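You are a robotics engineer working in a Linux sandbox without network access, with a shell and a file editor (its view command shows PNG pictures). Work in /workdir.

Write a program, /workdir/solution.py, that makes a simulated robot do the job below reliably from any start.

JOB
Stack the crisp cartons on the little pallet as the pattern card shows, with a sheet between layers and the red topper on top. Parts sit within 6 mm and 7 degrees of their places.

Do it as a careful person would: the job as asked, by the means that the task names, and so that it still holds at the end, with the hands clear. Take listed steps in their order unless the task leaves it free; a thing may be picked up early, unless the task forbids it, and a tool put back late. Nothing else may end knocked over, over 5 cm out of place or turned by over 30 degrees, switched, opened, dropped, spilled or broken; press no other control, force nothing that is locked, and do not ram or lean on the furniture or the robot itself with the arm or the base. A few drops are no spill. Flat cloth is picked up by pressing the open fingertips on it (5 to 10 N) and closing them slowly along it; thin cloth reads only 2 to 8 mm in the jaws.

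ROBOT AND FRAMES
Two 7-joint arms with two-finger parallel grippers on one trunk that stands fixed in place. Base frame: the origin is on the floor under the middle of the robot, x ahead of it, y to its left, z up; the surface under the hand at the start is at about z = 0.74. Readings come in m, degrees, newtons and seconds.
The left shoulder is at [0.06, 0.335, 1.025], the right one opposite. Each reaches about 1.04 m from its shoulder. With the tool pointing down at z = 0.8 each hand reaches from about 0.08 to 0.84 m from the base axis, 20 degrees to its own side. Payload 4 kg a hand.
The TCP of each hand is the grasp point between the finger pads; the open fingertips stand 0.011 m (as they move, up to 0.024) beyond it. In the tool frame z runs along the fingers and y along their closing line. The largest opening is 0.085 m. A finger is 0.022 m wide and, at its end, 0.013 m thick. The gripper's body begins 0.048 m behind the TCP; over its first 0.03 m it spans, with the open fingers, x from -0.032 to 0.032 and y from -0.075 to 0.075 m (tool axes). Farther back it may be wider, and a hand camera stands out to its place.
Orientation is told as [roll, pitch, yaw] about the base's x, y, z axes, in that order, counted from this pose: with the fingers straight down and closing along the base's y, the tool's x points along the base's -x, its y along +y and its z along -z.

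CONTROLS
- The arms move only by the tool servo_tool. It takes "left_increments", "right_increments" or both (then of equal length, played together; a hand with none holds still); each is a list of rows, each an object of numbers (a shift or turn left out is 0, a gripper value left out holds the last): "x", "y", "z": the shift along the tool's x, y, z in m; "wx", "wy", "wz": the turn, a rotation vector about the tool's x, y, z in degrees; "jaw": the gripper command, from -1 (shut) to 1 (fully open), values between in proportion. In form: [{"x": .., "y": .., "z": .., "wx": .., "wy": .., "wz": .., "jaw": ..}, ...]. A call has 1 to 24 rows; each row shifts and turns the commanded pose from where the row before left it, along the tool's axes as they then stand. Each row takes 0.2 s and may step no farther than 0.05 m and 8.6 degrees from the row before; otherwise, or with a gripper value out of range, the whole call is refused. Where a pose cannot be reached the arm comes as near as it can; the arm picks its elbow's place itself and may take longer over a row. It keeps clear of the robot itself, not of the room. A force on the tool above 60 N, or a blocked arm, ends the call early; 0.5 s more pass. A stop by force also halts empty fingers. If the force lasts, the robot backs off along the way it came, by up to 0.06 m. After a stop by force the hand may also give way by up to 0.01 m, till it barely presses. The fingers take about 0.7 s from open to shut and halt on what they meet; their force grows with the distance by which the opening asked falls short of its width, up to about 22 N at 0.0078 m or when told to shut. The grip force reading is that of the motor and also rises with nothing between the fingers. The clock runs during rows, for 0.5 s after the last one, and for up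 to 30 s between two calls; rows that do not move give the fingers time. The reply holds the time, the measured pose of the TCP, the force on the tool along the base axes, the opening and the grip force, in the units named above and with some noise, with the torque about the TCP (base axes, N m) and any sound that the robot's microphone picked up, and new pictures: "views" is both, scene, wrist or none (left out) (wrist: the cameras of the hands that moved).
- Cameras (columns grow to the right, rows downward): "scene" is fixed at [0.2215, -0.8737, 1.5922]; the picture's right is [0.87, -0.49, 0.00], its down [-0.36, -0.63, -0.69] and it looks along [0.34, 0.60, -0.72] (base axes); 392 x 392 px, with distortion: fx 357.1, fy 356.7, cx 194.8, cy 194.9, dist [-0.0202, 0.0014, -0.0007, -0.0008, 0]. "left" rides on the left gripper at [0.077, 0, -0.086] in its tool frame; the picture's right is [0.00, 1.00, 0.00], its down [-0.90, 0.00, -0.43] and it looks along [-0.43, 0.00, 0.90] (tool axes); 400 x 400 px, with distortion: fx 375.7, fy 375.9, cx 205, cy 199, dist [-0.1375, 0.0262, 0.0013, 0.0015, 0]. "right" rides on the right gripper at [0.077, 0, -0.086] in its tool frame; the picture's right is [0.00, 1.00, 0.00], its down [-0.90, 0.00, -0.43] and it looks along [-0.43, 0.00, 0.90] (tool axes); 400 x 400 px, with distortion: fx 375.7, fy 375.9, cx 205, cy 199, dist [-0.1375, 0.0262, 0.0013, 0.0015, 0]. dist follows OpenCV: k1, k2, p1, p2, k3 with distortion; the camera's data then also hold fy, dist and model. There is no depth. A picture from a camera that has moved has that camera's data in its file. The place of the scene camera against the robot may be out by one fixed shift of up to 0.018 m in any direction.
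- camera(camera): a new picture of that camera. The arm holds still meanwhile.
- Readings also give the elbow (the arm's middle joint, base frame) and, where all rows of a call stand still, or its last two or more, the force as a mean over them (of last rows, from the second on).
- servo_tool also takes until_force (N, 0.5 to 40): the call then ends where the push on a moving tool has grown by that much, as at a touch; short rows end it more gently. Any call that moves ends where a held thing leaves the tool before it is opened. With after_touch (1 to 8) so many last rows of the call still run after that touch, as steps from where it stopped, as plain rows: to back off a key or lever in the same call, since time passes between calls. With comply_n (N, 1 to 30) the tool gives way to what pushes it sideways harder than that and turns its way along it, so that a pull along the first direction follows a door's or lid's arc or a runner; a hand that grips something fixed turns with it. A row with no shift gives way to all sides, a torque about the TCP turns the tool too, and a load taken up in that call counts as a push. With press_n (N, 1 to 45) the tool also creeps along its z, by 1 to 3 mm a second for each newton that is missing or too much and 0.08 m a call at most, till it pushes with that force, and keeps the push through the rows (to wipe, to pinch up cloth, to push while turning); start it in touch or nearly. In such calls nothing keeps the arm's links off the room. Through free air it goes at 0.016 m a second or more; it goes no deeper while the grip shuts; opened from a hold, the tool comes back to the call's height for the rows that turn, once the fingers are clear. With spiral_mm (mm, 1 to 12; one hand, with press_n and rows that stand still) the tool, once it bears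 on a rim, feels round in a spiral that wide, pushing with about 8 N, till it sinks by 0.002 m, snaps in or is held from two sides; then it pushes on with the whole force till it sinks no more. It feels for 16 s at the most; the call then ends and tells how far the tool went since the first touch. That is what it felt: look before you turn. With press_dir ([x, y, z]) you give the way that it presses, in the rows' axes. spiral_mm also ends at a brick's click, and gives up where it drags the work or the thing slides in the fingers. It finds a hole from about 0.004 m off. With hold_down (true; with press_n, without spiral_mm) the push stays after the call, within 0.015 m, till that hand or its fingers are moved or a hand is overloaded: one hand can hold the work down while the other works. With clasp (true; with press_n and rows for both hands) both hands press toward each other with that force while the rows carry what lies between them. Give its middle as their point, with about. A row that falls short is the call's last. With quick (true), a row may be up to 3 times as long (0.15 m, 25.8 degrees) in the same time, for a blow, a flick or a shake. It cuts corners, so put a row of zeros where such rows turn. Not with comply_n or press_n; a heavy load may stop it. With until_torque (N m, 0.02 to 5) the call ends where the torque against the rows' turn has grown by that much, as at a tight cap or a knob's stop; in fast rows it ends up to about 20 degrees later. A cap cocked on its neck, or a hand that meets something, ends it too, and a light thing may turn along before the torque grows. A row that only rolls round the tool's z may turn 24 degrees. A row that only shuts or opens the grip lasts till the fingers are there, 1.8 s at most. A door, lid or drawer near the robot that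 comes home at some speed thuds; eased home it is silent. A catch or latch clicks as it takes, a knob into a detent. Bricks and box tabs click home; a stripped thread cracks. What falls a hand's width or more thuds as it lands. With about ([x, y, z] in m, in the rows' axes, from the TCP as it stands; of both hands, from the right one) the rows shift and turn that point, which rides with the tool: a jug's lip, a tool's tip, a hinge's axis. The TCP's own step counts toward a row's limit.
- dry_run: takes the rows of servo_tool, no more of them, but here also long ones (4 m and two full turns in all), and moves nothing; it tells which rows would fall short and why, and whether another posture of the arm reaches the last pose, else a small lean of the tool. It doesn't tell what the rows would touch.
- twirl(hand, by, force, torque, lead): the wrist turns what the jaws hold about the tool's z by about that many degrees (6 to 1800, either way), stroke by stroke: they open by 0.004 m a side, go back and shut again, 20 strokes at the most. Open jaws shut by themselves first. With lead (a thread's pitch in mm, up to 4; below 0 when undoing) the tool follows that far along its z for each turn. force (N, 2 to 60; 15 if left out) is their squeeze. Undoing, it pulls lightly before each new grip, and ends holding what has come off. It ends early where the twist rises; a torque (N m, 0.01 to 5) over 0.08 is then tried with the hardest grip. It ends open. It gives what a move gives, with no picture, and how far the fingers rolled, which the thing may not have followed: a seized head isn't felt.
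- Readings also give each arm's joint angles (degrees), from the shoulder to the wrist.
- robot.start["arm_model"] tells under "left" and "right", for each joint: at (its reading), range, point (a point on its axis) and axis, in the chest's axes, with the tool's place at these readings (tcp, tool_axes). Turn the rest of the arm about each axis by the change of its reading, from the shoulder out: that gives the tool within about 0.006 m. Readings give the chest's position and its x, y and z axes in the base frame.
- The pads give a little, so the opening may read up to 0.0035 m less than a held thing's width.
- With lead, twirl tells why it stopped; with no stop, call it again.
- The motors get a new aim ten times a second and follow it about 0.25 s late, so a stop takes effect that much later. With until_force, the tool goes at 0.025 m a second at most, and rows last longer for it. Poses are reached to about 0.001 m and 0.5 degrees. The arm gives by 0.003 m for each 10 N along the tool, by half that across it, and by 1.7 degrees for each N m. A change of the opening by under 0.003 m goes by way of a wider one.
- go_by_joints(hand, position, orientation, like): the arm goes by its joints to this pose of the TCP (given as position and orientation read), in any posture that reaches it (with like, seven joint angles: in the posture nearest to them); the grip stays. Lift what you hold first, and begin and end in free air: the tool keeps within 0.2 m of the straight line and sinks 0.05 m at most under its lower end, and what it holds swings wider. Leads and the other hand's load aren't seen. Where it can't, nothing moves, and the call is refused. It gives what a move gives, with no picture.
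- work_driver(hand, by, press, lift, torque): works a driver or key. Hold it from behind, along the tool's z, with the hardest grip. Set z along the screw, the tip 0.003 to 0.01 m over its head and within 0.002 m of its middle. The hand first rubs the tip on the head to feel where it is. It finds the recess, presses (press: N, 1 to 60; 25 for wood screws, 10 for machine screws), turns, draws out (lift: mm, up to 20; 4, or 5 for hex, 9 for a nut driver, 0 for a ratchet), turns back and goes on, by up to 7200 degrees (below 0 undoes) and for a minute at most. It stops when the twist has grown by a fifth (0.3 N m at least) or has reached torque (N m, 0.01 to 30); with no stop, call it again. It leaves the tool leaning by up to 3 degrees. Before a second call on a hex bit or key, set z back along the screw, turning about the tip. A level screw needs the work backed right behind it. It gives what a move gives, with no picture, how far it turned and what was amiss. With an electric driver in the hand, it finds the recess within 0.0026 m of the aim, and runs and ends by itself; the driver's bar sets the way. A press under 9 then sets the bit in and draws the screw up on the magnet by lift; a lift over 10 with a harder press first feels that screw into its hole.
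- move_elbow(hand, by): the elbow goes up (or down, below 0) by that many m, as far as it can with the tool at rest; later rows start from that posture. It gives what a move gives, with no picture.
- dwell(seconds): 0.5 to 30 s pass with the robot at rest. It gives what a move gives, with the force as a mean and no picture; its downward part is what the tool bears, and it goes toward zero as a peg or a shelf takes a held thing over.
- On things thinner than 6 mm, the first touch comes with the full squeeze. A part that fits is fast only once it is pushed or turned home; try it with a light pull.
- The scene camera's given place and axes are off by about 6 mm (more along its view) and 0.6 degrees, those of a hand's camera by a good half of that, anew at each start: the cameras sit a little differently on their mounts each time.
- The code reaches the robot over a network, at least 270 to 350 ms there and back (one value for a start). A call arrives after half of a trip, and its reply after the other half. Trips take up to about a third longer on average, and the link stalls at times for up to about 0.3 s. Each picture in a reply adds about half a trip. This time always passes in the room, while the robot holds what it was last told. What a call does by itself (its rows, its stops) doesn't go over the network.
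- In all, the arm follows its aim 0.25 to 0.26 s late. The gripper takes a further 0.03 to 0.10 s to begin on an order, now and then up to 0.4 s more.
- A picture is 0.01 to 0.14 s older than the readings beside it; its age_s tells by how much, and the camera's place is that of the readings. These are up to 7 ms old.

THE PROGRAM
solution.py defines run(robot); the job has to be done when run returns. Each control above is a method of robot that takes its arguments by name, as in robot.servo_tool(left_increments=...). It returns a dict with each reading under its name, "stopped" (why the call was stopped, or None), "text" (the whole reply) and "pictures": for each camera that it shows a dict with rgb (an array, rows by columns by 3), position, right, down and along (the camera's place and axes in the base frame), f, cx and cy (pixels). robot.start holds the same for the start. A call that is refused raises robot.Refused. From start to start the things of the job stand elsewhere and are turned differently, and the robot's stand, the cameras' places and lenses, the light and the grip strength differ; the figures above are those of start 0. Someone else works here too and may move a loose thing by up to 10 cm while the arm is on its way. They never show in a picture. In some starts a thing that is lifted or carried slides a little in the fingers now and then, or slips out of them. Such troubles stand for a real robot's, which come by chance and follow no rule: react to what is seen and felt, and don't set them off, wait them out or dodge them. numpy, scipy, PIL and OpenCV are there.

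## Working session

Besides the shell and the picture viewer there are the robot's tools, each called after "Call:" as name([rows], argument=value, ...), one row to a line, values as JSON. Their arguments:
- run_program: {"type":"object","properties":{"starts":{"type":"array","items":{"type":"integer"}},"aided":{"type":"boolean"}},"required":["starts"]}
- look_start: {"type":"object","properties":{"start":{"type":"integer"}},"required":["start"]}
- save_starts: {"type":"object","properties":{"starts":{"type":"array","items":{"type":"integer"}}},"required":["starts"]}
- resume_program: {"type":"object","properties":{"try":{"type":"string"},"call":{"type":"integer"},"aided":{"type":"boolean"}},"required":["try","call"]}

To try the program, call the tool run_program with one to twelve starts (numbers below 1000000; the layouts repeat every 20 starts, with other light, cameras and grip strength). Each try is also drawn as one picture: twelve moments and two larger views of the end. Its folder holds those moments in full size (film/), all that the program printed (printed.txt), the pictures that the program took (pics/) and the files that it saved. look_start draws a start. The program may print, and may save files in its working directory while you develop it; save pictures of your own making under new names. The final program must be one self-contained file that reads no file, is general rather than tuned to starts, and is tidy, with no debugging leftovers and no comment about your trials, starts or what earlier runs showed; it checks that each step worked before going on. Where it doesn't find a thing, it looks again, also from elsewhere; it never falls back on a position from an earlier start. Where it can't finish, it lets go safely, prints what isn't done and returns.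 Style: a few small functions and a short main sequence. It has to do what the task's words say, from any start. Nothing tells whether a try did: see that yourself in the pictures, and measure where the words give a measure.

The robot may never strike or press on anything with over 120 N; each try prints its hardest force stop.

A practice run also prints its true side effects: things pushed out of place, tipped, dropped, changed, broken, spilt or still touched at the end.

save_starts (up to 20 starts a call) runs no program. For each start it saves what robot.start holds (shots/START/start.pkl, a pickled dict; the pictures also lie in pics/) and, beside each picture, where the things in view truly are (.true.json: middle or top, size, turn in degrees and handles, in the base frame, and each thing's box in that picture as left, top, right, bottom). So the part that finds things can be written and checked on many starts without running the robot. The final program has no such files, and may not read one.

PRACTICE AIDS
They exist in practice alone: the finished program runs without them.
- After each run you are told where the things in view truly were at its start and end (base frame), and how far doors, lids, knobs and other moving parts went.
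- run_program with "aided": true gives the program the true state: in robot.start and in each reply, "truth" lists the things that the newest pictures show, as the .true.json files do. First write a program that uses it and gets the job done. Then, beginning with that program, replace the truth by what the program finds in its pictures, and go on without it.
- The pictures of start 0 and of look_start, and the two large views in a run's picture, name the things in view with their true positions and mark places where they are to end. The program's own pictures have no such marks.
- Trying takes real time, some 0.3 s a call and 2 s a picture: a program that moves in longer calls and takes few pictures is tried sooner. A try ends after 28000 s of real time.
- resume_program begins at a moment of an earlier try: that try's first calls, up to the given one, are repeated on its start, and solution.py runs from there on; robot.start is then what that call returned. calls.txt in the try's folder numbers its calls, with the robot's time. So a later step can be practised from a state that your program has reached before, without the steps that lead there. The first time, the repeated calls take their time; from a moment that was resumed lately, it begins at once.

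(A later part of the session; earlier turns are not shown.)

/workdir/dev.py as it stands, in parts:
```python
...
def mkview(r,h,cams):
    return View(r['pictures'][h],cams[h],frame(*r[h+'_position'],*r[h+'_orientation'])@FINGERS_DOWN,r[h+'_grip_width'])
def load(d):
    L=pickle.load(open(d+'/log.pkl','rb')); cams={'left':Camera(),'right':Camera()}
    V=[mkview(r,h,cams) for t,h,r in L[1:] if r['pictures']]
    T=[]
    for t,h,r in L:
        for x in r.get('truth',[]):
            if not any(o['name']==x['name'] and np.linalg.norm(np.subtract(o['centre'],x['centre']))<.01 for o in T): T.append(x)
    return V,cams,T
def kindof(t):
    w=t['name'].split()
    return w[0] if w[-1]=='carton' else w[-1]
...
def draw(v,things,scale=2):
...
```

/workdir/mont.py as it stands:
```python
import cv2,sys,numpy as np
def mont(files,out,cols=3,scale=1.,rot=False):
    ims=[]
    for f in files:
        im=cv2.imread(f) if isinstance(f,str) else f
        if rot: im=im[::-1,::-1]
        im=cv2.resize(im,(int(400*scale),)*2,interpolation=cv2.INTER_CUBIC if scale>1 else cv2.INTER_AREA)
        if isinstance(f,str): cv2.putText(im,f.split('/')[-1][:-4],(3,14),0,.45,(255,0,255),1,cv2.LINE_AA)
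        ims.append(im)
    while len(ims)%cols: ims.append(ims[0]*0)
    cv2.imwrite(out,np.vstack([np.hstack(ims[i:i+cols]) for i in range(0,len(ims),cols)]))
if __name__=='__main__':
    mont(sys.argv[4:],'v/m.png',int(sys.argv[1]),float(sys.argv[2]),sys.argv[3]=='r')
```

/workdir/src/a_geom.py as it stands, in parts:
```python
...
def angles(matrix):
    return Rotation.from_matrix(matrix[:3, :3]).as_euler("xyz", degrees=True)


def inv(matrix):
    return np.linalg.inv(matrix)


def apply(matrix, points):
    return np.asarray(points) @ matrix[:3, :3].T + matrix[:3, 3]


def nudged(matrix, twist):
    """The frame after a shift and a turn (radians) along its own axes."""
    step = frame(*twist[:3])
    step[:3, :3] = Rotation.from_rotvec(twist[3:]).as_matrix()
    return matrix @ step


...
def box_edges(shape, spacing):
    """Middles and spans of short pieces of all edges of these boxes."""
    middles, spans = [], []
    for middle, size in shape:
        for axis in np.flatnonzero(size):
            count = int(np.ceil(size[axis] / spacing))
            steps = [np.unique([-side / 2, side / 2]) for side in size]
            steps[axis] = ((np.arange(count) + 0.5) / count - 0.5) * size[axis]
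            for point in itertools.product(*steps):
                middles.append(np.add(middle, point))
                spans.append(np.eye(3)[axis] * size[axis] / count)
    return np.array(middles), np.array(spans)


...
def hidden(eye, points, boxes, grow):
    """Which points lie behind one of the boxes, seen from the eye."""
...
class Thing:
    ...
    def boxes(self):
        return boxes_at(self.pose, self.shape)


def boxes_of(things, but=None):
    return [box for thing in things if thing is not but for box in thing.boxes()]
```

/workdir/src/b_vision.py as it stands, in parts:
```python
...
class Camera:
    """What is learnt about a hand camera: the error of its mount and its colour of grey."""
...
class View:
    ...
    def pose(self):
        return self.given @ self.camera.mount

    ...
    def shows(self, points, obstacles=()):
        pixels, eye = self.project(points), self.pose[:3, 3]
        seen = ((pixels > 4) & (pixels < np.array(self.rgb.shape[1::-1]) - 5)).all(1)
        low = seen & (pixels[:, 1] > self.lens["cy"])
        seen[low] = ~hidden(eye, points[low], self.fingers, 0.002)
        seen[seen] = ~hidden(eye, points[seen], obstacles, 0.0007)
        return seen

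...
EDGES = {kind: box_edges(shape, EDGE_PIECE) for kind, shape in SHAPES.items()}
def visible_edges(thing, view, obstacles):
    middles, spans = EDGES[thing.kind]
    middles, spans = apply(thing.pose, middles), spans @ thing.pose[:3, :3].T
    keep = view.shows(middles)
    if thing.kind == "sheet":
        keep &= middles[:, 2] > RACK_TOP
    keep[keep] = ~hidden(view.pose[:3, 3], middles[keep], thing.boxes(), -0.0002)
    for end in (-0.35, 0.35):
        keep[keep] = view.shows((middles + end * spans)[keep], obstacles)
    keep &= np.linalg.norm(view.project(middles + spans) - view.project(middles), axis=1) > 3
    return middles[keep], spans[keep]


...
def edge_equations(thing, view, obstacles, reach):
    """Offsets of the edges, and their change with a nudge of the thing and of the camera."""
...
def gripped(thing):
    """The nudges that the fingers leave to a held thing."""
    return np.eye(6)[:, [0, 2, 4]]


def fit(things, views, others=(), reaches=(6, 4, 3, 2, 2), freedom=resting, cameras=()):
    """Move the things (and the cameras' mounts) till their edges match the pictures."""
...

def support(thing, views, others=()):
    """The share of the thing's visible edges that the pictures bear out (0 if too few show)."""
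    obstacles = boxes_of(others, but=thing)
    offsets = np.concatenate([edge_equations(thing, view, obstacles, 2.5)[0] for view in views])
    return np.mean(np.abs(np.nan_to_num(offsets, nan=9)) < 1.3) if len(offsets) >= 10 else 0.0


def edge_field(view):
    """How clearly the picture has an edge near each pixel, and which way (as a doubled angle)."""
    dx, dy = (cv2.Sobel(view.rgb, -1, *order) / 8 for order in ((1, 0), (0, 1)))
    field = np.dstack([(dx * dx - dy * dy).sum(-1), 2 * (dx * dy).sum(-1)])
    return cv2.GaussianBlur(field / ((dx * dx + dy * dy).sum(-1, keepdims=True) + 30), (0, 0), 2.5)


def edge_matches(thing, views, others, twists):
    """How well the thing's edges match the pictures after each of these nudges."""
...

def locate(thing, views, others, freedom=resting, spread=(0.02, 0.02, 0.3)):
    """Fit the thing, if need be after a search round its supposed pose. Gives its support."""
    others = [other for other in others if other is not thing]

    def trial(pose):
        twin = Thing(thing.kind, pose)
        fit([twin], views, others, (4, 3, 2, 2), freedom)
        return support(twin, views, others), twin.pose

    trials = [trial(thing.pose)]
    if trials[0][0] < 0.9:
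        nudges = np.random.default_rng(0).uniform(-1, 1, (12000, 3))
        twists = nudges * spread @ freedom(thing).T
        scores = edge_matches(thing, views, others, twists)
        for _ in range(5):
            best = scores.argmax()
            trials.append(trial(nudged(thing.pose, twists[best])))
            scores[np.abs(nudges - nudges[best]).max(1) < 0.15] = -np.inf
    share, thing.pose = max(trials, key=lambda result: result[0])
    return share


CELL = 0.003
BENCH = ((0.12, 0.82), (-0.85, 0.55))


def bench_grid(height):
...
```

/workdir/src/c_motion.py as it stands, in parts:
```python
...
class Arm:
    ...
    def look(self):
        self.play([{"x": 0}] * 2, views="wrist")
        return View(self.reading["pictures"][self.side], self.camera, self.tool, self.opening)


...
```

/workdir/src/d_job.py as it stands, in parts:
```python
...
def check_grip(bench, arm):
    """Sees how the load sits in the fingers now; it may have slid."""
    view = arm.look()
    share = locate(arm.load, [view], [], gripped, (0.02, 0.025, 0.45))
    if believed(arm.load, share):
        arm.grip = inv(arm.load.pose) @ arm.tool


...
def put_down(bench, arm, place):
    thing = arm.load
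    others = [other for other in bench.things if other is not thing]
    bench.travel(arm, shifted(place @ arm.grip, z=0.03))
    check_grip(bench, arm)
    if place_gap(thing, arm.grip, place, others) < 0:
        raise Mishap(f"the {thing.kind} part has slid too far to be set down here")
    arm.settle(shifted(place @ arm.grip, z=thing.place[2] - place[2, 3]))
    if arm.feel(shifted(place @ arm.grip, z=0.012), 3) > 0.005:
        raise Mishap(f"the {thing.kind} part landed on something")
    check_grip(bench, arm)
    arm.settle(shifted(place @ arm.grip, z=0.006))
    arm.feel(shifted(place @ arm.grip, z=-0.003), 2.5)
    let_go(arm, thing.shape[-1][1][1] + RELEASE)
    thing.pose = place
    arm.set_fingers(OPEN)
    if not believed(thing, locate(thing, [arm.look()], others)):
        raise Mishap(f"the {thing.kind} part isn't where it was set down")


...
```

```bash
cd /workdir; cut -c1-210 runs/008_start0/printed.txt | head -70; cat v/t3.txt
```

```text
[26 67s] update: missing {}  [(array([ 0.6,  2.3, -2. ]), array([ 0.3,  0.4, -0.1])), (array([1.5, 4.9, 0.9]), array([ 0.2,  0.2, -0.1]))]
[35 127s] update: missing {}  [(array([-0.2,  2. , -1.9]), array([ 0.3,  0.5, -0.1])), (array([2.2, 4.5, 0.6]), array([ 0.1,  0.2, -0.2]))]
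[35 127s] LEVEL done pallet [array([0.1, 0.7, 0. , 0. , 0. ])] real 182
[35 127s] pick orange right cost 1.1 [376.9  32.2 773. ] -> [ 524.9 -131.8  805. ] grip 0.0 [  0.   0. 180.] 0.074
[37 151s]    locate orange resting 1.00 moved [1.2 0.4 0. ] [ 0.   0.  -0.1] err [-0.4  0.4 -0.   0.2  0. ]
[44 161s]    held 0.0491 7.6
[46 166s]    locate orange gripped 1.00 moved [ 0.   0.  -2.4] [ 0.  -0.4  0. ] err [ 0.4  0.2 -2.8  0.2  0. ]
[51 173s]    locate orange gripped 1.00 moved [-0.2  0.   0.2] [-0. -0. -0.] err [-0.6 -0.6 -2.6  0.   0. ]
[60 185s]    locate orange resting 1.00 moved [ 0.1 -0.2  0. ] [0.  0.  0.1] err [0.1 0.3 0.  0.1 0. ]
[60 185s] pick orange left cost 1.4 [684.1  45.5 773. ] -> [ 442.6 -104.5  805. ] grip 0.0 [  0.   0. 180.] 0.074
[64 201s]    locate orange resting 1.00 moved [-0.2 -0.1  0. ] [ 0.   0.  -0.1] err [ 1.2 -1.7  0.  -0.4  0. ]
[68 208s]    held 0.0493 8.3
[70 214s]    locate orange gripped 0.87 moved [-9.4  0.   5.3] [-0.  15.3  0. ] err [-9.4  0.1  4.1  0.2  1. ]
Looking again: the orange part landed on something
[102 295s] update: missing {'orange': 1} [('orange', 486, -341, 773, 91), ('orange', 543, 159, 773, 92), ('green', 561, 20, 773, 95), ('green', 372, -510, 773, 87), ('green', 638, 195, 773, 91), ('blue', 474, -
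[128 394s] update: missing {'orange': 1} [('orange', 486, -341, 773, 91), ('orange', 543, 159, 773, 92), ('green', 561, 20, 773, 95), ('green', 372, -510, 773, 87), ('green', 638, 195, 773, 91), ('blue', 474, -
[154 492s] update: missing {'orange': 1} [('orange', 486, -341, 773, 91), ('orange', 543, 159, 773, 92), ('green', 561, 20, 773, 95), ('green', 372, -510, 773, 87), ('green', 638, 195, 773, 91), ('blue', 474, -
[154 492s] pick orange right cost 0.7 [ 486.3 -340.8  773. ] -> [ 442.6 -104.5  805. ] grip 0.0 [0. 0. 0.] 0.066
[157 533s]    locate orange resting 1.00 moved [ 0.4 -0.1  0. ] [0. 0. 0.] err [0.5 0.6 0.  0.2 0. ]
[162 541s]    held 0.0491 8.5
[164 548s]    locate orange gripped 0.91 moved [10.9  0.   7.4] [  0.  -17.4  -0. ] err [-10.9  -0.2   7.1   0.    0. ]
Looking again: the orange part landed on something
[198 632s] update: missing {'orange': 1} [('orange', 543, 159, 773, 92), ('green', 561, 20, 773, 95), ('green', 372, -510, 773, 88), ('green', 638, 196, 773, 91), ('blue', 474, -503, 773, 89), ('blue', 473, 169
[224 730s] update: missing {'orange': 1} [('orange', 543, 159, 773, 92), ('green', 561, 20, 773, 95), ('green', 372, -510, 773, 88), ('green', 638, 195, 773, 91), ('blue', 474, -503, 773, 89), ('blue', 473, 169
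[250 830s] update: missing {'orange': 1} [('orange', 543, 159, 773, 92), ('green', 561, 20, 773, 95), ('green', 372, -510, 773, 88), ('green', 638, 195, 773, 91), ('blue', 474, -503, 773, 89), ('blue', 473, 169
[250 830s] pick orange right cost 0.0 [ 534.3 -133.5  805. ] -> [ 524.9 -131.8  805. ] grip 0.0 [  0.   0. 180.] 0.066
[253 871s]    locate orange resting 1.00 moved [ 0.4 -0.1  0. ] [0.  0.  0.1] err [0.4 0.8 0.  0.3 0. ]
[259 881s]    held 0.0492 7.8
[261 884s]    locate orange gripped 1.00 moved [ 1.4 -0.  -2.8] [ 0.  -0.2  0. ] err [ 0.3 -0.1 -2.1 -0.2  0. ]
[267 893s]    locate orange gripped 1.00 moved [-0.2  0.   0.1] [ 0.   0.1 -0. ] err [ 0.2  0.3 -1.9 -0.   0. ]
[276 904s]    locate orange resting 1.00 moved [-0.6 -0.2  0. ] [0.  0.  0.1] err [0.1 0.6 0.  0.1 0. ]
[276 904s] pick orange right cost 0.2 [ 578.7 -578.5  773. ] -> [ 442.6 -104.5  805. ] grip 0.0 [0. 0. 0.] 0.074
[279 913s]    locate orange resting 1.00 moved [ 0.8 -0.2  0. ] [0.  0.  0.1] err [-0.1  1.3  0.  -0.1  0. ]
[286 924s]    held 0.0492 8.1
[288 930s]    locate orange gripped 0.88 moved [9.4 0.  9.3] [  0.  -16.9  -0. ] err [-10.6  -0.1   8.8  -0.    0. ]
Looking again: the orange part landed on something
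[322 1014s] update: missing {'orange': 1} [('orange', 543, 159, 773, 92), ('green', 561, 20, 773, 95), ('green', 372, -510, 773, 87), ('green', 638, 195, 773, 91), ('blue', 474, -503, 773, 89), ('blue', 473, 16
[348 1116s] update: missing {'orange': 1} [('orange', 543, 159, 773, 92), ('green', 561, 20, 773, 95), ('green', 372, -510, 773, 87), ('green', 638, 195, 773, 91), ('blue', 474, -503, 773, 89), ('blue', 473, 16
[374 1217s] update: missing {'orange': 1} [('orange', 543, 159, 773, 92), ('green', 561, 20, 773, 95), ('green', 372, -510, 773, 87), ('green', 638, 195, 773, 91), ('blue', 474, -503, 773, 89), ('blue', 473, 16
[374 1217s] pick orange right cost 0.0 [ 579.9 -575.6  773. ] -> [ 442.6 -104.5  805. ] grip 0.0 [0. 0. 0.] 0.074
[377 1258s]    locate orange resting 1.00 moved [ 0.5 -0.5  0. ] [ 0.  0. -0.] err [0.4 0.9 0.  0.2 0. ]
[384 1268s]    held 0.0492 7.9
[386 1275s]    locate orange gripped 0.82 moved [-0.7  0.  -4.4] [-0.   0.5 -0. ] err [-1.4 -0.2 -4.1 -0.   0. ]
[390 1282s]    locate orange gripped 0.94 moved [ 7.5  0.  10.8] [  0.  -16.1   0. ] err [-9.1  0.4  6.4  0.   1. ]
[399 1294s]    locate orange resting 1.00 moved [-8.8 -0.7  0. ] [0.  0.  0.3] err [-0.7  1.2  0.   0.3  0. ]
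[399 1294s] pick orange right cost 0.0 [ 451.3 -103.8  805. ] -> [ 442.6 -104.5  805. ] grip 0.0 [0. 0. 0.] 0.074
[401 1298s]    locate orange resting 1.00 moved [-0.1  0.   0. ] [0.  0.  0.1] err [-0.6  1.2  0.   0.4  0. ]
[405 1305s]    held 0.0493 7.9
[407 1308s]    locate orange gripped 0.88 moved [11.6  0.   7.3] [  0.  -17.7   0. ] err [-11.3  -0.1   8.    0.4   0. ]
Looking again: the orange part landed on something
[441 1395s] update: missing {'orange': 1} [('orange', 543, 159, 773, 92), ('green', 561, 20, 773, 95), ('green', 372, -510, 773, 87), ('green', 638, 195, 773, 91), ('blue', 474, -503, 773, 89), ('blue', 473, 16
[467 1492s] update: missing {'orange': 1} [('orange', 543, 159, 773, 92), ('green', 561, 20, 773, 95), ('green', 372, -510, 773, 87), ('green', 638, 195, 773, 91), ('blue', 474, -503, 773, 89), ('blue', 473, 16
[493 1591s] update: missing {'orange': 1} [('orange', 543, 159, 773, 92), ('green', 561, 20, 773, 95), ('green', 372, -510, 773, 87), ('green', 638, 195, 773, 91), ('blue', 474, -503, 773, 89), ('blue', 473, 16
[493 1591s] pick orange right cost 1.7 [ 544.6 -133.9  805. ] -> [ 524.9 -131.8  805. ] grip 0.0 [  0.   0. 180.] 0.061
[496 1634s]    locate orange resting 1.00 moved [0.7 0.  0. ] [0.  0.  0.1] err [-0.4  0.9  0.   0.3  0. ]
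[503 1644s]    held 0.0491 8.1
[505 1648s]    locate orange gripped 1.00 moved [-0.2 -0.  -2. ] [ 0.  -0.4 -0. ] err [-0.2 -0.4 -2.  -0.3  1. ]
[509 1655s]    locate orange gripped 1.00 moved [ 0.1 -0.  -0.2] [-0. -0. -0.] err [-0.1 -0.  -2.2 -0.3  1. ]
[518 1666s]    locate orange resting 1.00 moved [0.8 0.5 0. ] [0. 0. 0.] err [0.4 0.  0.  0.  0. ]
[518 1666s] pick orange right cost 0.4 [ 576.4 -606.1  773. ] -> [ 442.6 -104.5  805. ] grip 0.0 [0. 0. 0.] 0.074
[521 1674s]    locate orange resting 1.00 moved [ 0.6 -0.1  0. ] [0. 0. 0.] err [-0.5  1.5  0.  -0.3  0. ]
[527 1684s]    held 0.0492 8.3
[529 1690s]    locate orange gripped 0.94 moved [ 8.   0.  13.8] [ -0.  -17.1   0. ] err [-9.  -0.3 14.7  0.   0. ]
Looking again: the orange part landed on something
[560 1771s] update: missing {'orange': 1} [('orange', 543, 159, 773, 92), ('green', 561, 20, 773, 95), ('green', 372, -510, 773, 88), ('green', 639, 195, 773, 91), ('blue', 474, -503, 773, 89), ('blue', 473, 16
[586 1874s] update: missing {'orange': 1} [('orange', 543, 159, 773, 92), ('green', 561, 20, 773, 95), ('green', 372, -510, 773, 88), ('green', 638, 195, 773, 91), ('blue', 474, -503, 773, 89), ('blue', 473, 16
[612 1973s] update: missing {'orange': 1} [('orange', 543, 159, 773, 92), ('green', 561, 20, 773, 95), ('green', 372, -510, 773, 88), ('green', 638, 195, 773, 91), ('blue', 474, -503, 773, 89), ('blue', 473, 16
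[612 1973s] pick orange right cost 0.0 [ 579.8 -575.8  773. ] -> [ 442.6 -104.5  805. ] grip 0.0 [0. 0. 0.] 0.074
[615 2014s]    locate orange resting 1.00 moved [ 0.6 -0.2  0. ] [0. 0. 0.] err [-0.   0.7  0.   0.4  0. ]
[621 2023s]    held 0.0488 7.9
0 oR1.0 oL1.4 oR2.1s oR4.6s gR0.0 gR0.2 gL0.2 gR1.8s bR0.0 bL0.3 bR0.2 bR1.6s tR0.0 12s
1 oR0.0 oL0.4 oR1.1 oR2.0s gR0.0 gR0.2 gR0.2 gL1.6s bR1.6 bR1.9 bR1.9 ROOM bL2.3l tR0.0 12s
2 oR0.5 oR0.8 oL0.8 oL2.5s gR0.0 gL0.2 gL0.2 gL3.1s bR0.0 bR0.2 bL0.2 bR1.6s tR0.0 9s
3 oR0.0 oR0.5 oL0.9s oR1.6s gR0.0 gR0.4 gL0.2 gR2.7s bR0.5 bR0.7 bR0.2 bR1.6s tR0.0 9s
4 oR0.0 oR0.2 oR0.2 oR1.6s gR0.2 gR0.4 gL0.2 bR1.7 bR1.9 bR1.9 bL4.4s tR0.0 9s
5 oR0.0 oR0.2 oR0.2 oR2.1s gR0.0 gR0.2 gL0.2 bR1.5 bR1.8 bR1.8 ROOM bR2.3l tR0.0 9s
6 oR0.1 oR0.6 oR1.5 oR4.2s gR0.0 gR0.2 gL0.2 gR1.6s bR0.5 bR0.7 bR0.2 bR1.6s tR0.0 12s
7 oR0.1 oL0.4 oR0.4 oR1.6s gR0.0 gR0.2 gL0.2 bR0.3 bR0.5 bR0.2 bR1.6s tR0.0 8s
8 oR0.0 oR0.2 oL0.9s oL2.5s gR1.0 gR1.2 gR1.2 gL1.6s bR1.2 bL1.4 bR0.2 bR1.6s tR0.0 8s
9 oR0.0 oR0.2 oL0.5 oL3.1s gR0.0 gL0.2 gR1.1 gL2.4s bR0.7 bR0.9 bL0.2 bR1.6s tR0.0 10s
10 oR0.0 oL0.2 oL0.2 oR1.6s gR0.0 gR0.2 gR0.2 gL1.6s bR0.6 bR0.8 bR0.2 bR1.6s tR0.0 12s
11 oR0.4 oL0.7 oL1.1 oR1.6s gR0.0 gR0.2 gL0.2 gR2.4s bR0.0 bL0.3 bR0.2 bR1.6s tR0.0 10s
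12 oR0.0 oR0.2 oL0.3 oR1.6s gR0.1 gR0.3 gR0.3 gL1.6s bR1.9 bR2.1 bR2.1 ROOM bL3.0sl tR0.0 11s
13 oR0.0 oL0.2 oL1.1 oR3.2s gR0.0 gL0.6 gL0.2 gL2.4s bR0.0 bL0.2 bR0.2 bR1.6s tR0.0 12s
14 oR0.1 oR0.3 oR0.3 oR2.4s gR0.0 gR0.2 gL0.2 bR0.6 bR0.8 bR0.2 bR1.6s tR0.0 10s
15 oR0.0 oR0.2 oR0.2 oR1.6s gR0.8 gL0.3 gR1.4 bR1.4 bR1.6 bL1.6 bR1.6s tR0.0 10s
Traceback (most recent call last):
  File "/workdir/t3.py", line 23, in <module>
    p=making_room(b,c,places[0]); out.append('ROOM'); p.thing.pose=p.place; continue
  File "<string>", line 228, in making_room
dev.Mishap: no way was found to bring a orange part
```

```bash
cd /workdir; cat >> dev.py <<'E'
def locs(d,free=None,kind=None):
    L=pickle.load(open(d+'/log.pkl','rb')); P=[]; out=[]
    for n,name,k,r in L:
        if r and r.get('pictures'): P.append((n,r))
        if name=='locate' and free in (None,k['free']) and kind in (None,k['kind']):
            V=[]
            for m,r in P[-k['n']:]:
                h=list(r['pictures'])[0]; c=Camera(); c.mount=k['mount']; c.greys=[k['grey']]*8
                V.append(mkview(r,h,{h:c})); V[-1].reply=r; V[-1].side=h
            out.append((n,k,V))
    return out
E
python3 - <<'E'
from dev import *
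X=locs('runs/008_start0','gripped'); pickle.dump([(n,k,V[0].reply,V[0].side) for n,k,V in X],open('v/g8.pkl','wb'))
ims=[]
for n,k,V in X[:1]+X[2:4]:
    ims+=[draw(V[0],[Thing(k['kind'],k[w])]) for w in ('before','after')]
mont(ims[0::2]+ims[1::2],'v/m.png',3,1.3)
E
```

```text
(no output)
```

View /workdir/v/m.png

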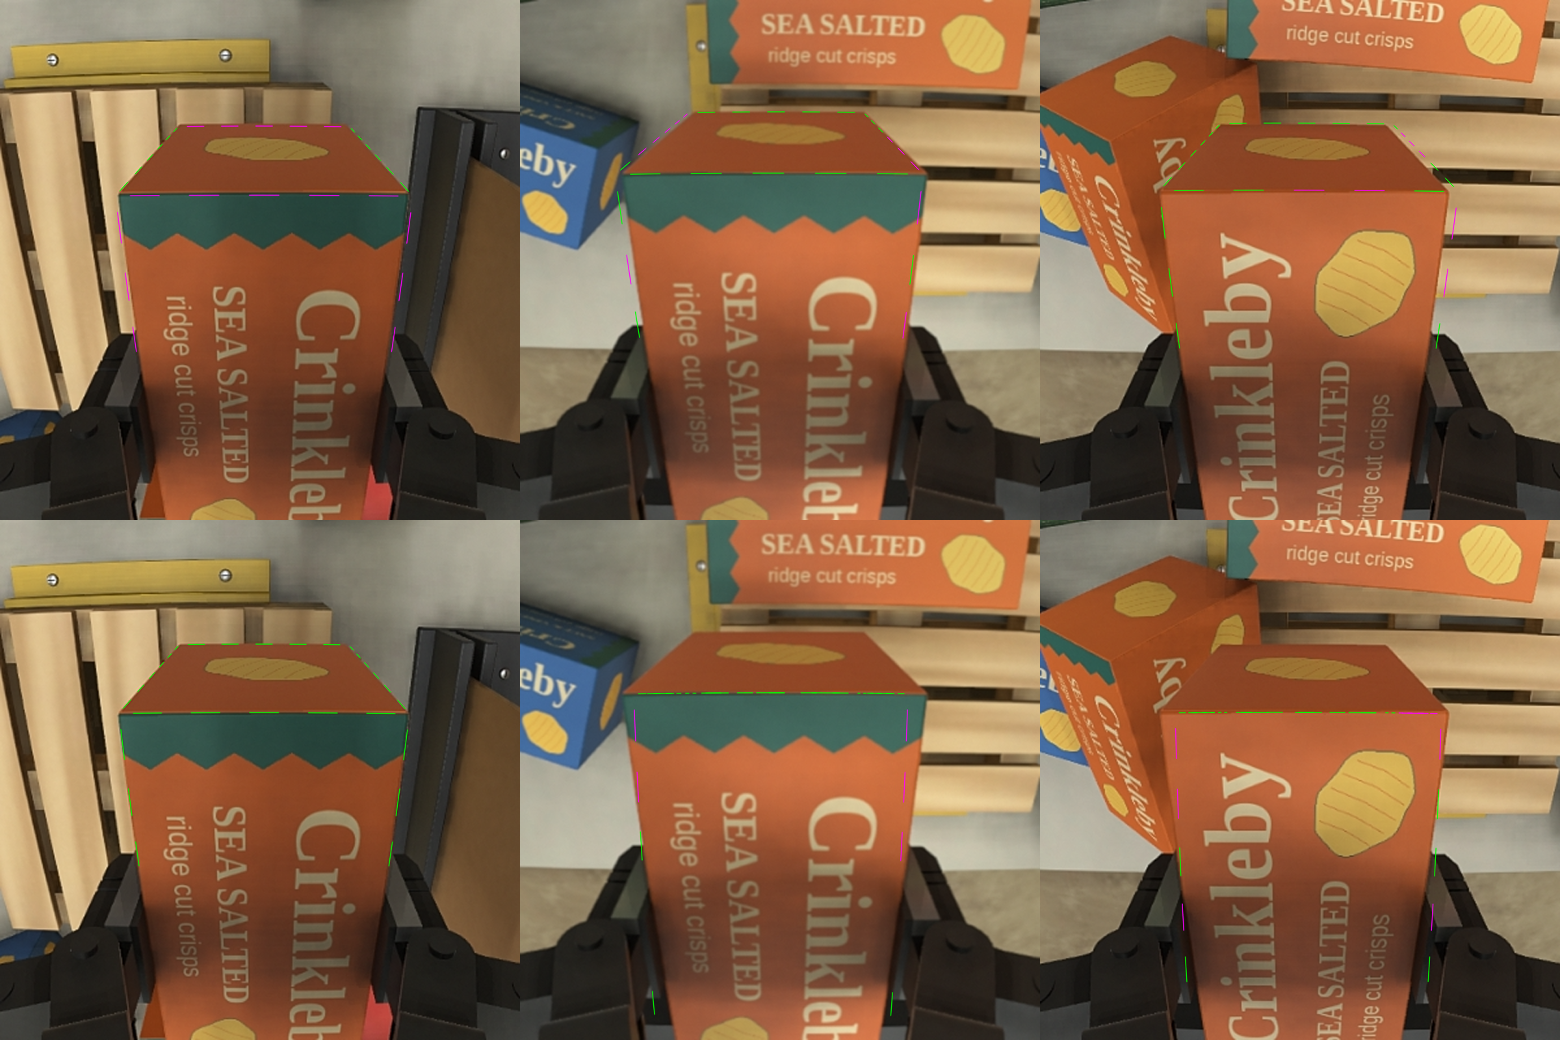

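```bash
cd /workdir; python3 - <<'E'
g=open('src/a_geom.py').read()
g=g.replace('''    """Middles and spans of short pieces of all edges of these boxes."""
    middles, spans = [], []''','''    """Short pieces of all edges of these boxes: middles, spans and the ways their faces look."""
    middles, spans, faces = [], [], []''')
g=g.replace('''    return np.array(middles), np.array(spans)''','''                faces.append(np.where(np.less(point, 0), -1, 1) * (np.arange(3) != axis))
    return np.array(middles), np.array(spans), np.array(faces)''')
open('src/a_geom.py','w').write(g)
v=open('src/b_vision.py').read()
v=v.replace('''    middles, spans = EDGES[thing.kind]
    middles, spans = apply(thing.pose, middles), spans @ thing.pose[:3, :3].T
    keep = view.shows(middles)
''','''    middles, spans, faces = EDGES[thing.kind]
    rays = apply(inv(thing.pose), view.pose[:3, 3]) - middles
    middles, spans = apply(thing.pose, middles), spans @ thing.pose[:3, :3].T
    keep = view.shows(middles) & ((rays * faces).max(1) > 0.07 * np.linalg.norm(rays, axis=1))
''')
v=v.replace("np.eye(6)[:, [0, 2, 4]]","np.eye(6)[:, [0, 1, 2, 4]]")
v=v.replace("uniform(-1, 1, (12000, 3))","uniform(-1, 1, (12000, len(spread)))")
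open('src/b_vision.py','w').write(v)
d=open('src/d_job.py').read()
d=d.replace("gripped, (0.02, 0.025, 0.45))","gripped, (0.02, 0.001, 0.025, 0.45))").replace("z=-0.003), 2.5)","z=-0.006), 2.5)")
open('src/d_job.py','w').write(d)
E
cat > t4.py <<'E'
from dev import *
np.set_printoptions(precision=1,suppress=True,linewidth=200)
rng=np.random.default_rng(1)
for n,k,r,h in pickle.load(open(sys.argv[1],'rb')):
    c=Camera(); c.mount=k['mount']; c.greys=[k['grey']]*8; v=mkview(r,h,{h:c})
    t=min([t for t in r['truth'] if kindof(t)==k['kind']],key=lambda t:np.linalg.norm(k['before'][:3,3]-t['centre']))
    s=''
    for trial in range(4):
        th=Thing(k['kind'],nudged(k['before'],rng.uniform(-1,1,6)*[.012,0,.012,0,.3,0]*(trial>0))); t0=time.time()
        sh=locate(th,[v],[],gripped,(.02,.001,.025,.45))
        s+=' | %.2f %s %.1f'%(sh,(th.place-t['centre'])*1e3,angles(th.pose)[1])
    print(n,h,t['tilt'],s,'%.1fs'%(time.time()-t0))
E
python3 t4.py v/g8.pkl
```

```text
46 right 0  | 1.00 [ 0.3  0.2 -2.7] -0.3 | 1.00 [ 0.3  0.2 -2.7] -0.3 | 0.87 [ 0.4 15.2 -0.5] 5.2 | 1.00 [ 0.3  0.2 -2.7] -0.4 0.4s
51 right 0  | 1.00 [-0.4 -0.6 -2.4] 0.0 | 1.00 [-0.4 -0.6 -2.5] 0.0 | 0.87 [-0.4 -8.4 12.5] 16.8 | 0.91 [-2.1  0.9  3.5] 0.6 0.0s
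70 left 1  | 1.00 [-0.1 -0.7 -1.6] 0.3 | 1.00 [-0.1 -0.7 -1.6] 0.3 | 1.00 [-0.1 -0.7 -1.6] 0.3 | 1.00 [-0.1 -0.7 -1.6] 0.3 0.4s
164 right 0  | 1.00 [-1.   0.6 -2.8] 0.4 | 1.00 [-1.   0.6 -2.8] 0.4 | 1.00 [-1.   0.6 -2.9] 0.4 | 0.88 [-10.    0.1   6.8] -15.5 0.3s
261 right 0  | 1.00 [ 0.4 -0.1 -2.1] -0.1 | 1.00 [ 0.4 -0.1 -2.1] -0.1 | 1.00 [ 0.4 -0.1 -2.1] -0.1 | 1.00 [ 0.4 -0.  -2.1] -0.1 0.3s
267 right 0  | 1.00 [ 0.2  0.3 -1.9] 0.0 | 0.80 [ 0.3 -7.4 12.2] 16.3 | 1.00 [ 0.2  0.3 -1.9] 0.0 | 1.00 [ 0.2  0.3 -1.9] 0.0 0.5s
288 right 0  | 0.97 [-1.1  1.  -2.6] 0.6 | 1.00 [-1.1  1.1 -2.6] 0.6 | 0.87 [-10.6   0.9   7.9] -16.6 | 0.80 [-9.2 -0.6 14.5] -17.6 0.3s
386 right 0  | 0.97 [-1.   0.5 -2. ] 0.3 | 1.00 [-0.7  0.6 -2.1] 0.8 | 0.97 [-0.9  0.5 -2.2] -0.1 | 0.81 [-9.3 -0.8 10.1] -15.8 0.4s
390 right 1  | 0.94 [-1.4  1.3 -1.3] -2.3 | 0.88 [-8.1  0.6  6.7] -14.6 | 0.75 [-8.4  1.1  3.4] -13.7 | 0.82 [-8.5 -0.1  8. ] -16.0 0.4s
407 right 0  | 0.97 [-1.   0.9 -2.8] 0.6 | 1.00 [-1.   0.9 -2.8] 0.6 | 1.00 [-1.   0.9 -2.8] 0.6 | 1.00 [-1.   0.9 -2.8] 0.6 0.4s
505 right 1  | 1.00 [-0.1 -0.3 -1.9] -0.3 | 0.93 [-0.1 -9.4 12.7] 18.4 | 1.00 [-0.1 -0.3 -1.9] -0.3 | 0.87 [-0.5 -7.6 18.2] 18.3 0.4s
509 right 1  | 1.00 [ 0.   0.  -1.9] 0.4 | 1.00 [ 0.   0.  -1.9] 0.4 | 1.00 [ 0.   0.  -1.9] 0.4 | 1.00 [ 0.   0.  -1.9] 0.4 0.3s
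529 right 0  | 0.97 [-1.3  0.4 -2.1] 0.2 | 0.97 [-1.3  0.4 -2.2] 0.2 | 0.87 [-10.1   0.4   9.8] -16.5 | 0.82 [-10.6  -0.4   7.8] -16.4 0.4s
623 right 1  | 1.00 [-0.8  0.5 -2.7] -0.0 | 1.00 [-0.9  0.6 -2.5] 0.4 | 1.00 [-0.8  0.5 -2.7] -0.0 | 1.00 [-0.8  0.5 -2.6] -0.0 0.3s
716 right 0  | 1.00 [-0.6  0.2 -2.7] 0.4 | 0.88 [-8.2  0.1  5. ] -12.6 | 0.88 [-9.3  0.1  7. ] -15.3 | 1.00 [-0.6  0.2 -2.7] 0.4 0.4s
811 right 0  | 1.00 [ 0.4  0.3 -1.3] -0.1 | 0.93 [-0.4 -8.4 11.8] 17.4 | 1.00 [ 0.4  0.3 -1.3] -0.1 | 1.00 [ 0.4  0.3 -1.3] -0.1 0.2s
817 right 0  | 1.00 [ 0.4  0.1 -2.2] -0.1 | 1.00 [ 0.4  0.1 -2.2] -0.2 | 1.00 [ 0.4  0.1 -2.2] -0.1 | 0.93 [ 0.4 -7.5 10.7] 15.4 0.3s
833 right 0  | 0.97 [-1.2  1.  -2.4] 0.1 | 0.97 [-1.2  1.  -2.4] 0.1 | 0.67 [-12.2  -1.    3.5] -17.1 | 0.94 [-1.1  1.  -2.4] -0.5 0.3s
927 right 0  | 1.00 [-0.8  0.9 -2.2] 0.4 | 0.82 [-9.   0.7  6.7] -14.1 | 0.79 [ 9.9 -1.   4.5] -5.0 | 0.94 [-8.3  0.8  5.2] -12.3 0.1s
```

```bash
cd /workdir; cat > t5.py <<'E'
from dev import *
np.set_printoptions(precision=1,suppress=True,linewidth=200)
ims=[]
for n,k,r,h in pickle.load(open('v/g8.pkl','rb')):
    if n not in (164,390,927): continue
    c=Camera(); c.mount=k['mount']; c.greys=[k['grey']]*8; v=mkview(r,h,{h:c})
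    th=Thing(k['kind'],k['after']); fit([th],[v],[],(4,3,2,2),gripped); o=edge_equations(th,v,[],2.5)[0]
    print(n,support(th,[v]),o); ims.append(draw(v,[th]))
mont(ims,'v/m.png',3,1.3)
E
python3 t5.py
```

```text
164 0.7647058823529411 [ nan -0.9  1.3 -0.  -0.   1.4  0.7  0.4 -0.4 -0.  -1.3  0.8  0.6  0.1  0.  -0.1 -0.8]
390 0.8823529411764706 [ nan -0.7  nan  0.7  0.8  0.5 -1.   0.   0.4 -0.1 -0.6 -0.3  0.   0.1  0.   0.  -0.2]
927 0.8235294117647058 [ nan -0.9  1.3  1.3  0.4  0.2 -0.1 -0.3 -0.4  0.4 -1.7 -0.3  0.4  0.1 -0.2 -0.  -0.1]
```

View /workdir/v/m.png

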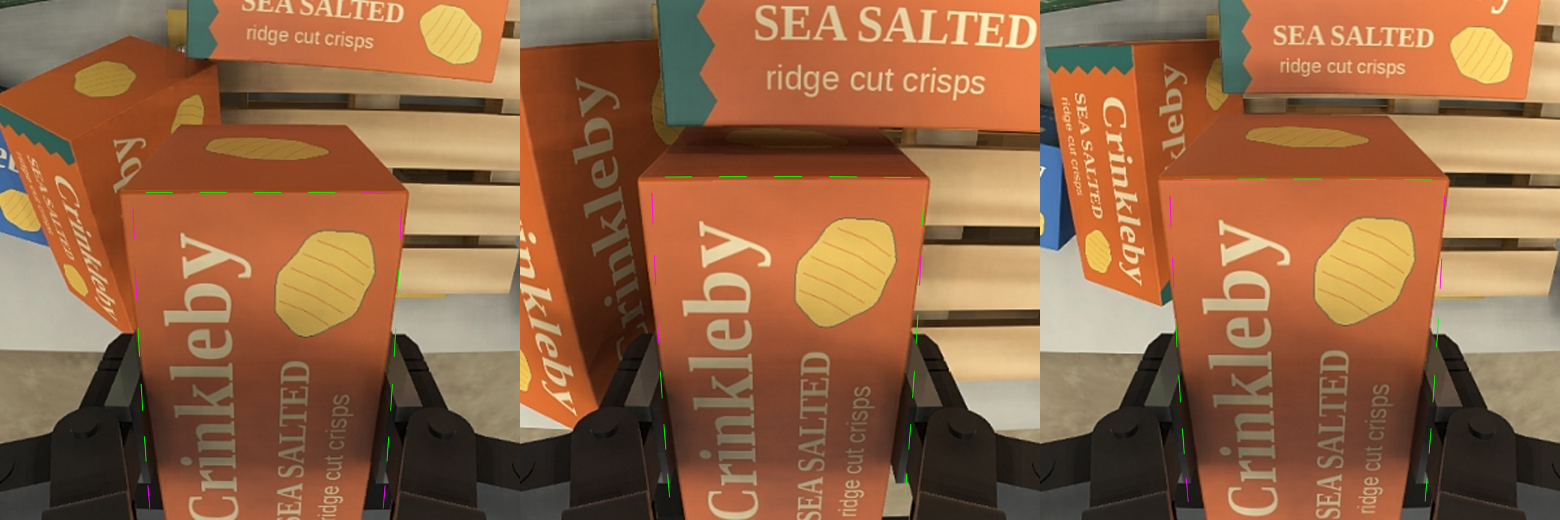

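```bash
cd /workdir; python3 - <<'E'
v=open('src/b_vision.py').read()
v=v.replace("seen[low] = ~hidden(eye, points[low], self.fingers, 0.002)","seen[low] = ~hidden(eye, 2 * points[low] - eye, self.fingers, 0.001)")
a=v.index("def support"); b=v.index("def edge_field")
v=v[:a]+'''def support(thing, views, others):
    """How many of the thing's visible edge pieces the pictures bear out, and how many not."""
    obstacles = boxes_of(others, but=thing)
    offsets = np.concatenate([edge_equations(thing, view, obstacles, 2.5)[0] for view in views])
    hits = np.sum(np.abs(np.nan_to_num(offsets, nan=9)) < 1.3)
    return hits, len(offsets) - hits


'''+v[b:]
a=v.index("def locate"); b=v.index("CELL = 0.003")
v=v[:a]+'''def locate(thing, views, others, freedom=resting, spread=(0.02, 0.02, 0.3)):
    """Fits the thing, if need be after a search round its supposed pose.

    Gives the share of its visible edges that the pictures bear out."""
    others = [other for other in others if other is not thing]

    def trial(pose):
        twin = Thing(thing.kind, pose)
        fit([twin], views, others, (4, 3, 2, 2), freedom)
        hits, misses = support(twin, views, others)
        return hits - misses, hits / max(hits + misses, 10), twin.pose

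    trials = [trial(thing.pose)]
    if trials[0][0] < 22 or trials[0][1] < 0.85:
        nudges = np.random.default_rng(0).uniform(-1, 1, (12000 // len(views), len(spread)))
        twists = nudges * spread @ freedom(thing).T
        scores = edge_matches(thing, views, others, twists)
        for _ in range(6 if len(views) < 3 else 2):
            best = scores.argmax()
            trials.append(trial(nudged(thing.pose, twists[best])))
            scores[np.abs(nudges - nudges[best])[:, [0, -2, -1]].max(1) < 0.15] = -np.inf
    _, share, thing.pose = max(trials, key=lambda result: result[0])
    return share


'''+v[b:]
open('src/b_vision.py','w').write(v)
E
python3 t4.py v/g8.pkl
```

```text
46 right 0  | 1.00 [ 0.3  0.2 -2.6] -0.3 | 1.00 [ 0.3  0.2 -2.6] -0.3 | 1.00 [ 0.3  0.2 -2.6] -0.3 | 0.70 [ 0.1 -8.3 13.5] 18.2 0.3s
51 right 0  | 1.00 [-0.4 -0.6 -2.4] 0.0 | 1.00 [-0.4 -0.6 -2.4] 0.0 | 0.70 [-0.4 -8.4 13.5] 17.5 | 0.88 [-1.8  0.6  2.5] 0.5 0.2s
70 left 1  | 1.00 [-0.1 -0.7 -1.6] 0.3 | 1.00 [-0.1 -0.7 -1.6] 0.3 | 1.00 [-0.1 -0.7 -1.6] 0.3 | 1.00 [-0.1 -0.7 -1.6] 0.3 0.2s
164 right 0  | 1.00 [-1.   0.6 -2.8] 0.4 | 1.00 [-1.   0.6 -2.8] 0.4 | 1.00 [-1.   0.6 -2.8] 0.4 | 0.70 [-9.1  0.4 12.7] -16.9 0.3s
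261 right 0  | 1.00 [ 0.4 -0.  -1.9] -0.1 | 1.00 [ 0.4 -0.  -1.9] -0.0 | 1.00 [ 0.4 -0.  -1.9] -0.1 | 0.89 [-0.6  0.8  1.4] 0.2 0.2s
267 right 0  | 1.00 [ 0.2  0.3 -1.9] 0.0 | 0.70 [ 0.3 -7.3 13. ] 16.5 | 1.00 [ 0.2  0.3 -1.9] 0.1 | 1.00 [ 0.2  0.3 -1.9] 0.1 0.3s
288 right 0  | 0.93 [-1.   1.1 -2.3] 0.5 | 0.96 [-1.1  1.  -2.8] 0.6 | 0.91 [8.3 1.  0. ] -4.3 | 0.70 [-9.4  0.9 12.9] -17.1 0.2s
386 right 0  | 1.00 [-1.1  0.4 -2.5] 0.4 | 1.00 [-1.1  0.3 -2.6] 0.4 | 1.00 [-1.   0.4 -2.5] -0.1 | 0.90 [-8.6  0.3  9.6] -14.4 0.2s
390 right 1  | 0.93 [-1.4  1.2 -0.6] -2.5 | 0.90 [-7.6  1.3  8.5] -14.8 | 0.90 [-7.8  1.3  8.9] -15.2 | 0.65 [ -2.9  -0.6 -22.2] -12.3 0.3s
407 right 0  | 1.00 [-1.   0.9 -2.9] 0.6 | 1.00 [-1.   0.9 -2.9] 0.6 | 1.00 [-1.   0.9 -2.9] 0.6 | 1.00 [-1.   0.9 -2.9] 0.6 0.3s
505 right 1  | 1.00 [-0.1 -0.3 -1.8] -0.2 | 0.80 [ 1.4 -5.5 23. ] 17.3 | 1.00 [-0.2 -0.4 -2.2] -0.3 | 0.70 [-1.1 -7.8 15.2] 17.0 0.3s
509 right 1  | 1.00 [ 0.   0.  -1.9] 0.4 | 0.70 [-0.  -8.  15.2] 18.9 | 1.00 [ 0.   0.  -1.9] 0.4 | 1.00 [ 0.   0.  -1.9] 0.4 0.3s
529 right 0  | 0.96 [-1.3  0.4 -2.3] 0.2 | 0.96 [-1.4  0.4 -2.3] 0.2 | 0.65 [ 3.7  0.4 -0.8] -2.2 | 0.70 [-9.4  0.6 10.9] -15.9 0.3s
623 right 1  | 0.96 [-0.8  0.6 -2.9] 0.0 | 1.00 [-0.9  0.6 -2.4] 0.4 | 1.00 [-0.9  0.6 -2.9] 0.0 | 1.00 [-0.9  0.6 -2.9] -0.0 0.2s
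716 right 0  | 1.00 [-0.6  0.2 -2.8] 0.4 | 0.80 [-8.7  0.3  9.9] -15.7 | 1.00 [-0.6  0.2 -2.8] 0.4 | 1.00 [-0.6  0.2 -2.8] 0.4 0.4s
811 right 0  | 1.00 [ 0.3  0.2 -1.8] -0.1 | 0.70 [ 0.5 -7.6 15. ] 17.7 | 1.00 [ 0.3  0.2 -1.8] -0.1 | 1.00 [ 0.3  0.2 -1.8] -0.1 0.3s
817 right 0  | 1.00 [ 0.3  0.1 -2.3] -0.2 | 1.00 [ 0.3  0.1 -2.3] -0.2 | 1.00 [ 0.3  0.1 -2.3] -0.2 | 0.70 [ 0.3 -8.  14.5] 18.1 0.3s
833 right 0  | 0.96 [-1.2  1.  -2.4] 0.1 | 0.96 [-1.2  1.  -2.4] 0.1 | 0.60 [-8.4 -0.3 18.1] -18.5 | 0.96 [-1.2  1.  -2.4] 0.1 0.2s
927 right 0  | 1.00 [-0.8  0.9 -2.2] 0.4 | 1.00 [-0.8  0.9 -2.2] 0.4 | 0.73 [ 9.  -0.5  5.6] -7.6 | 0.77 [12.1  0.9 -1.9] -0.3 0.3s
```

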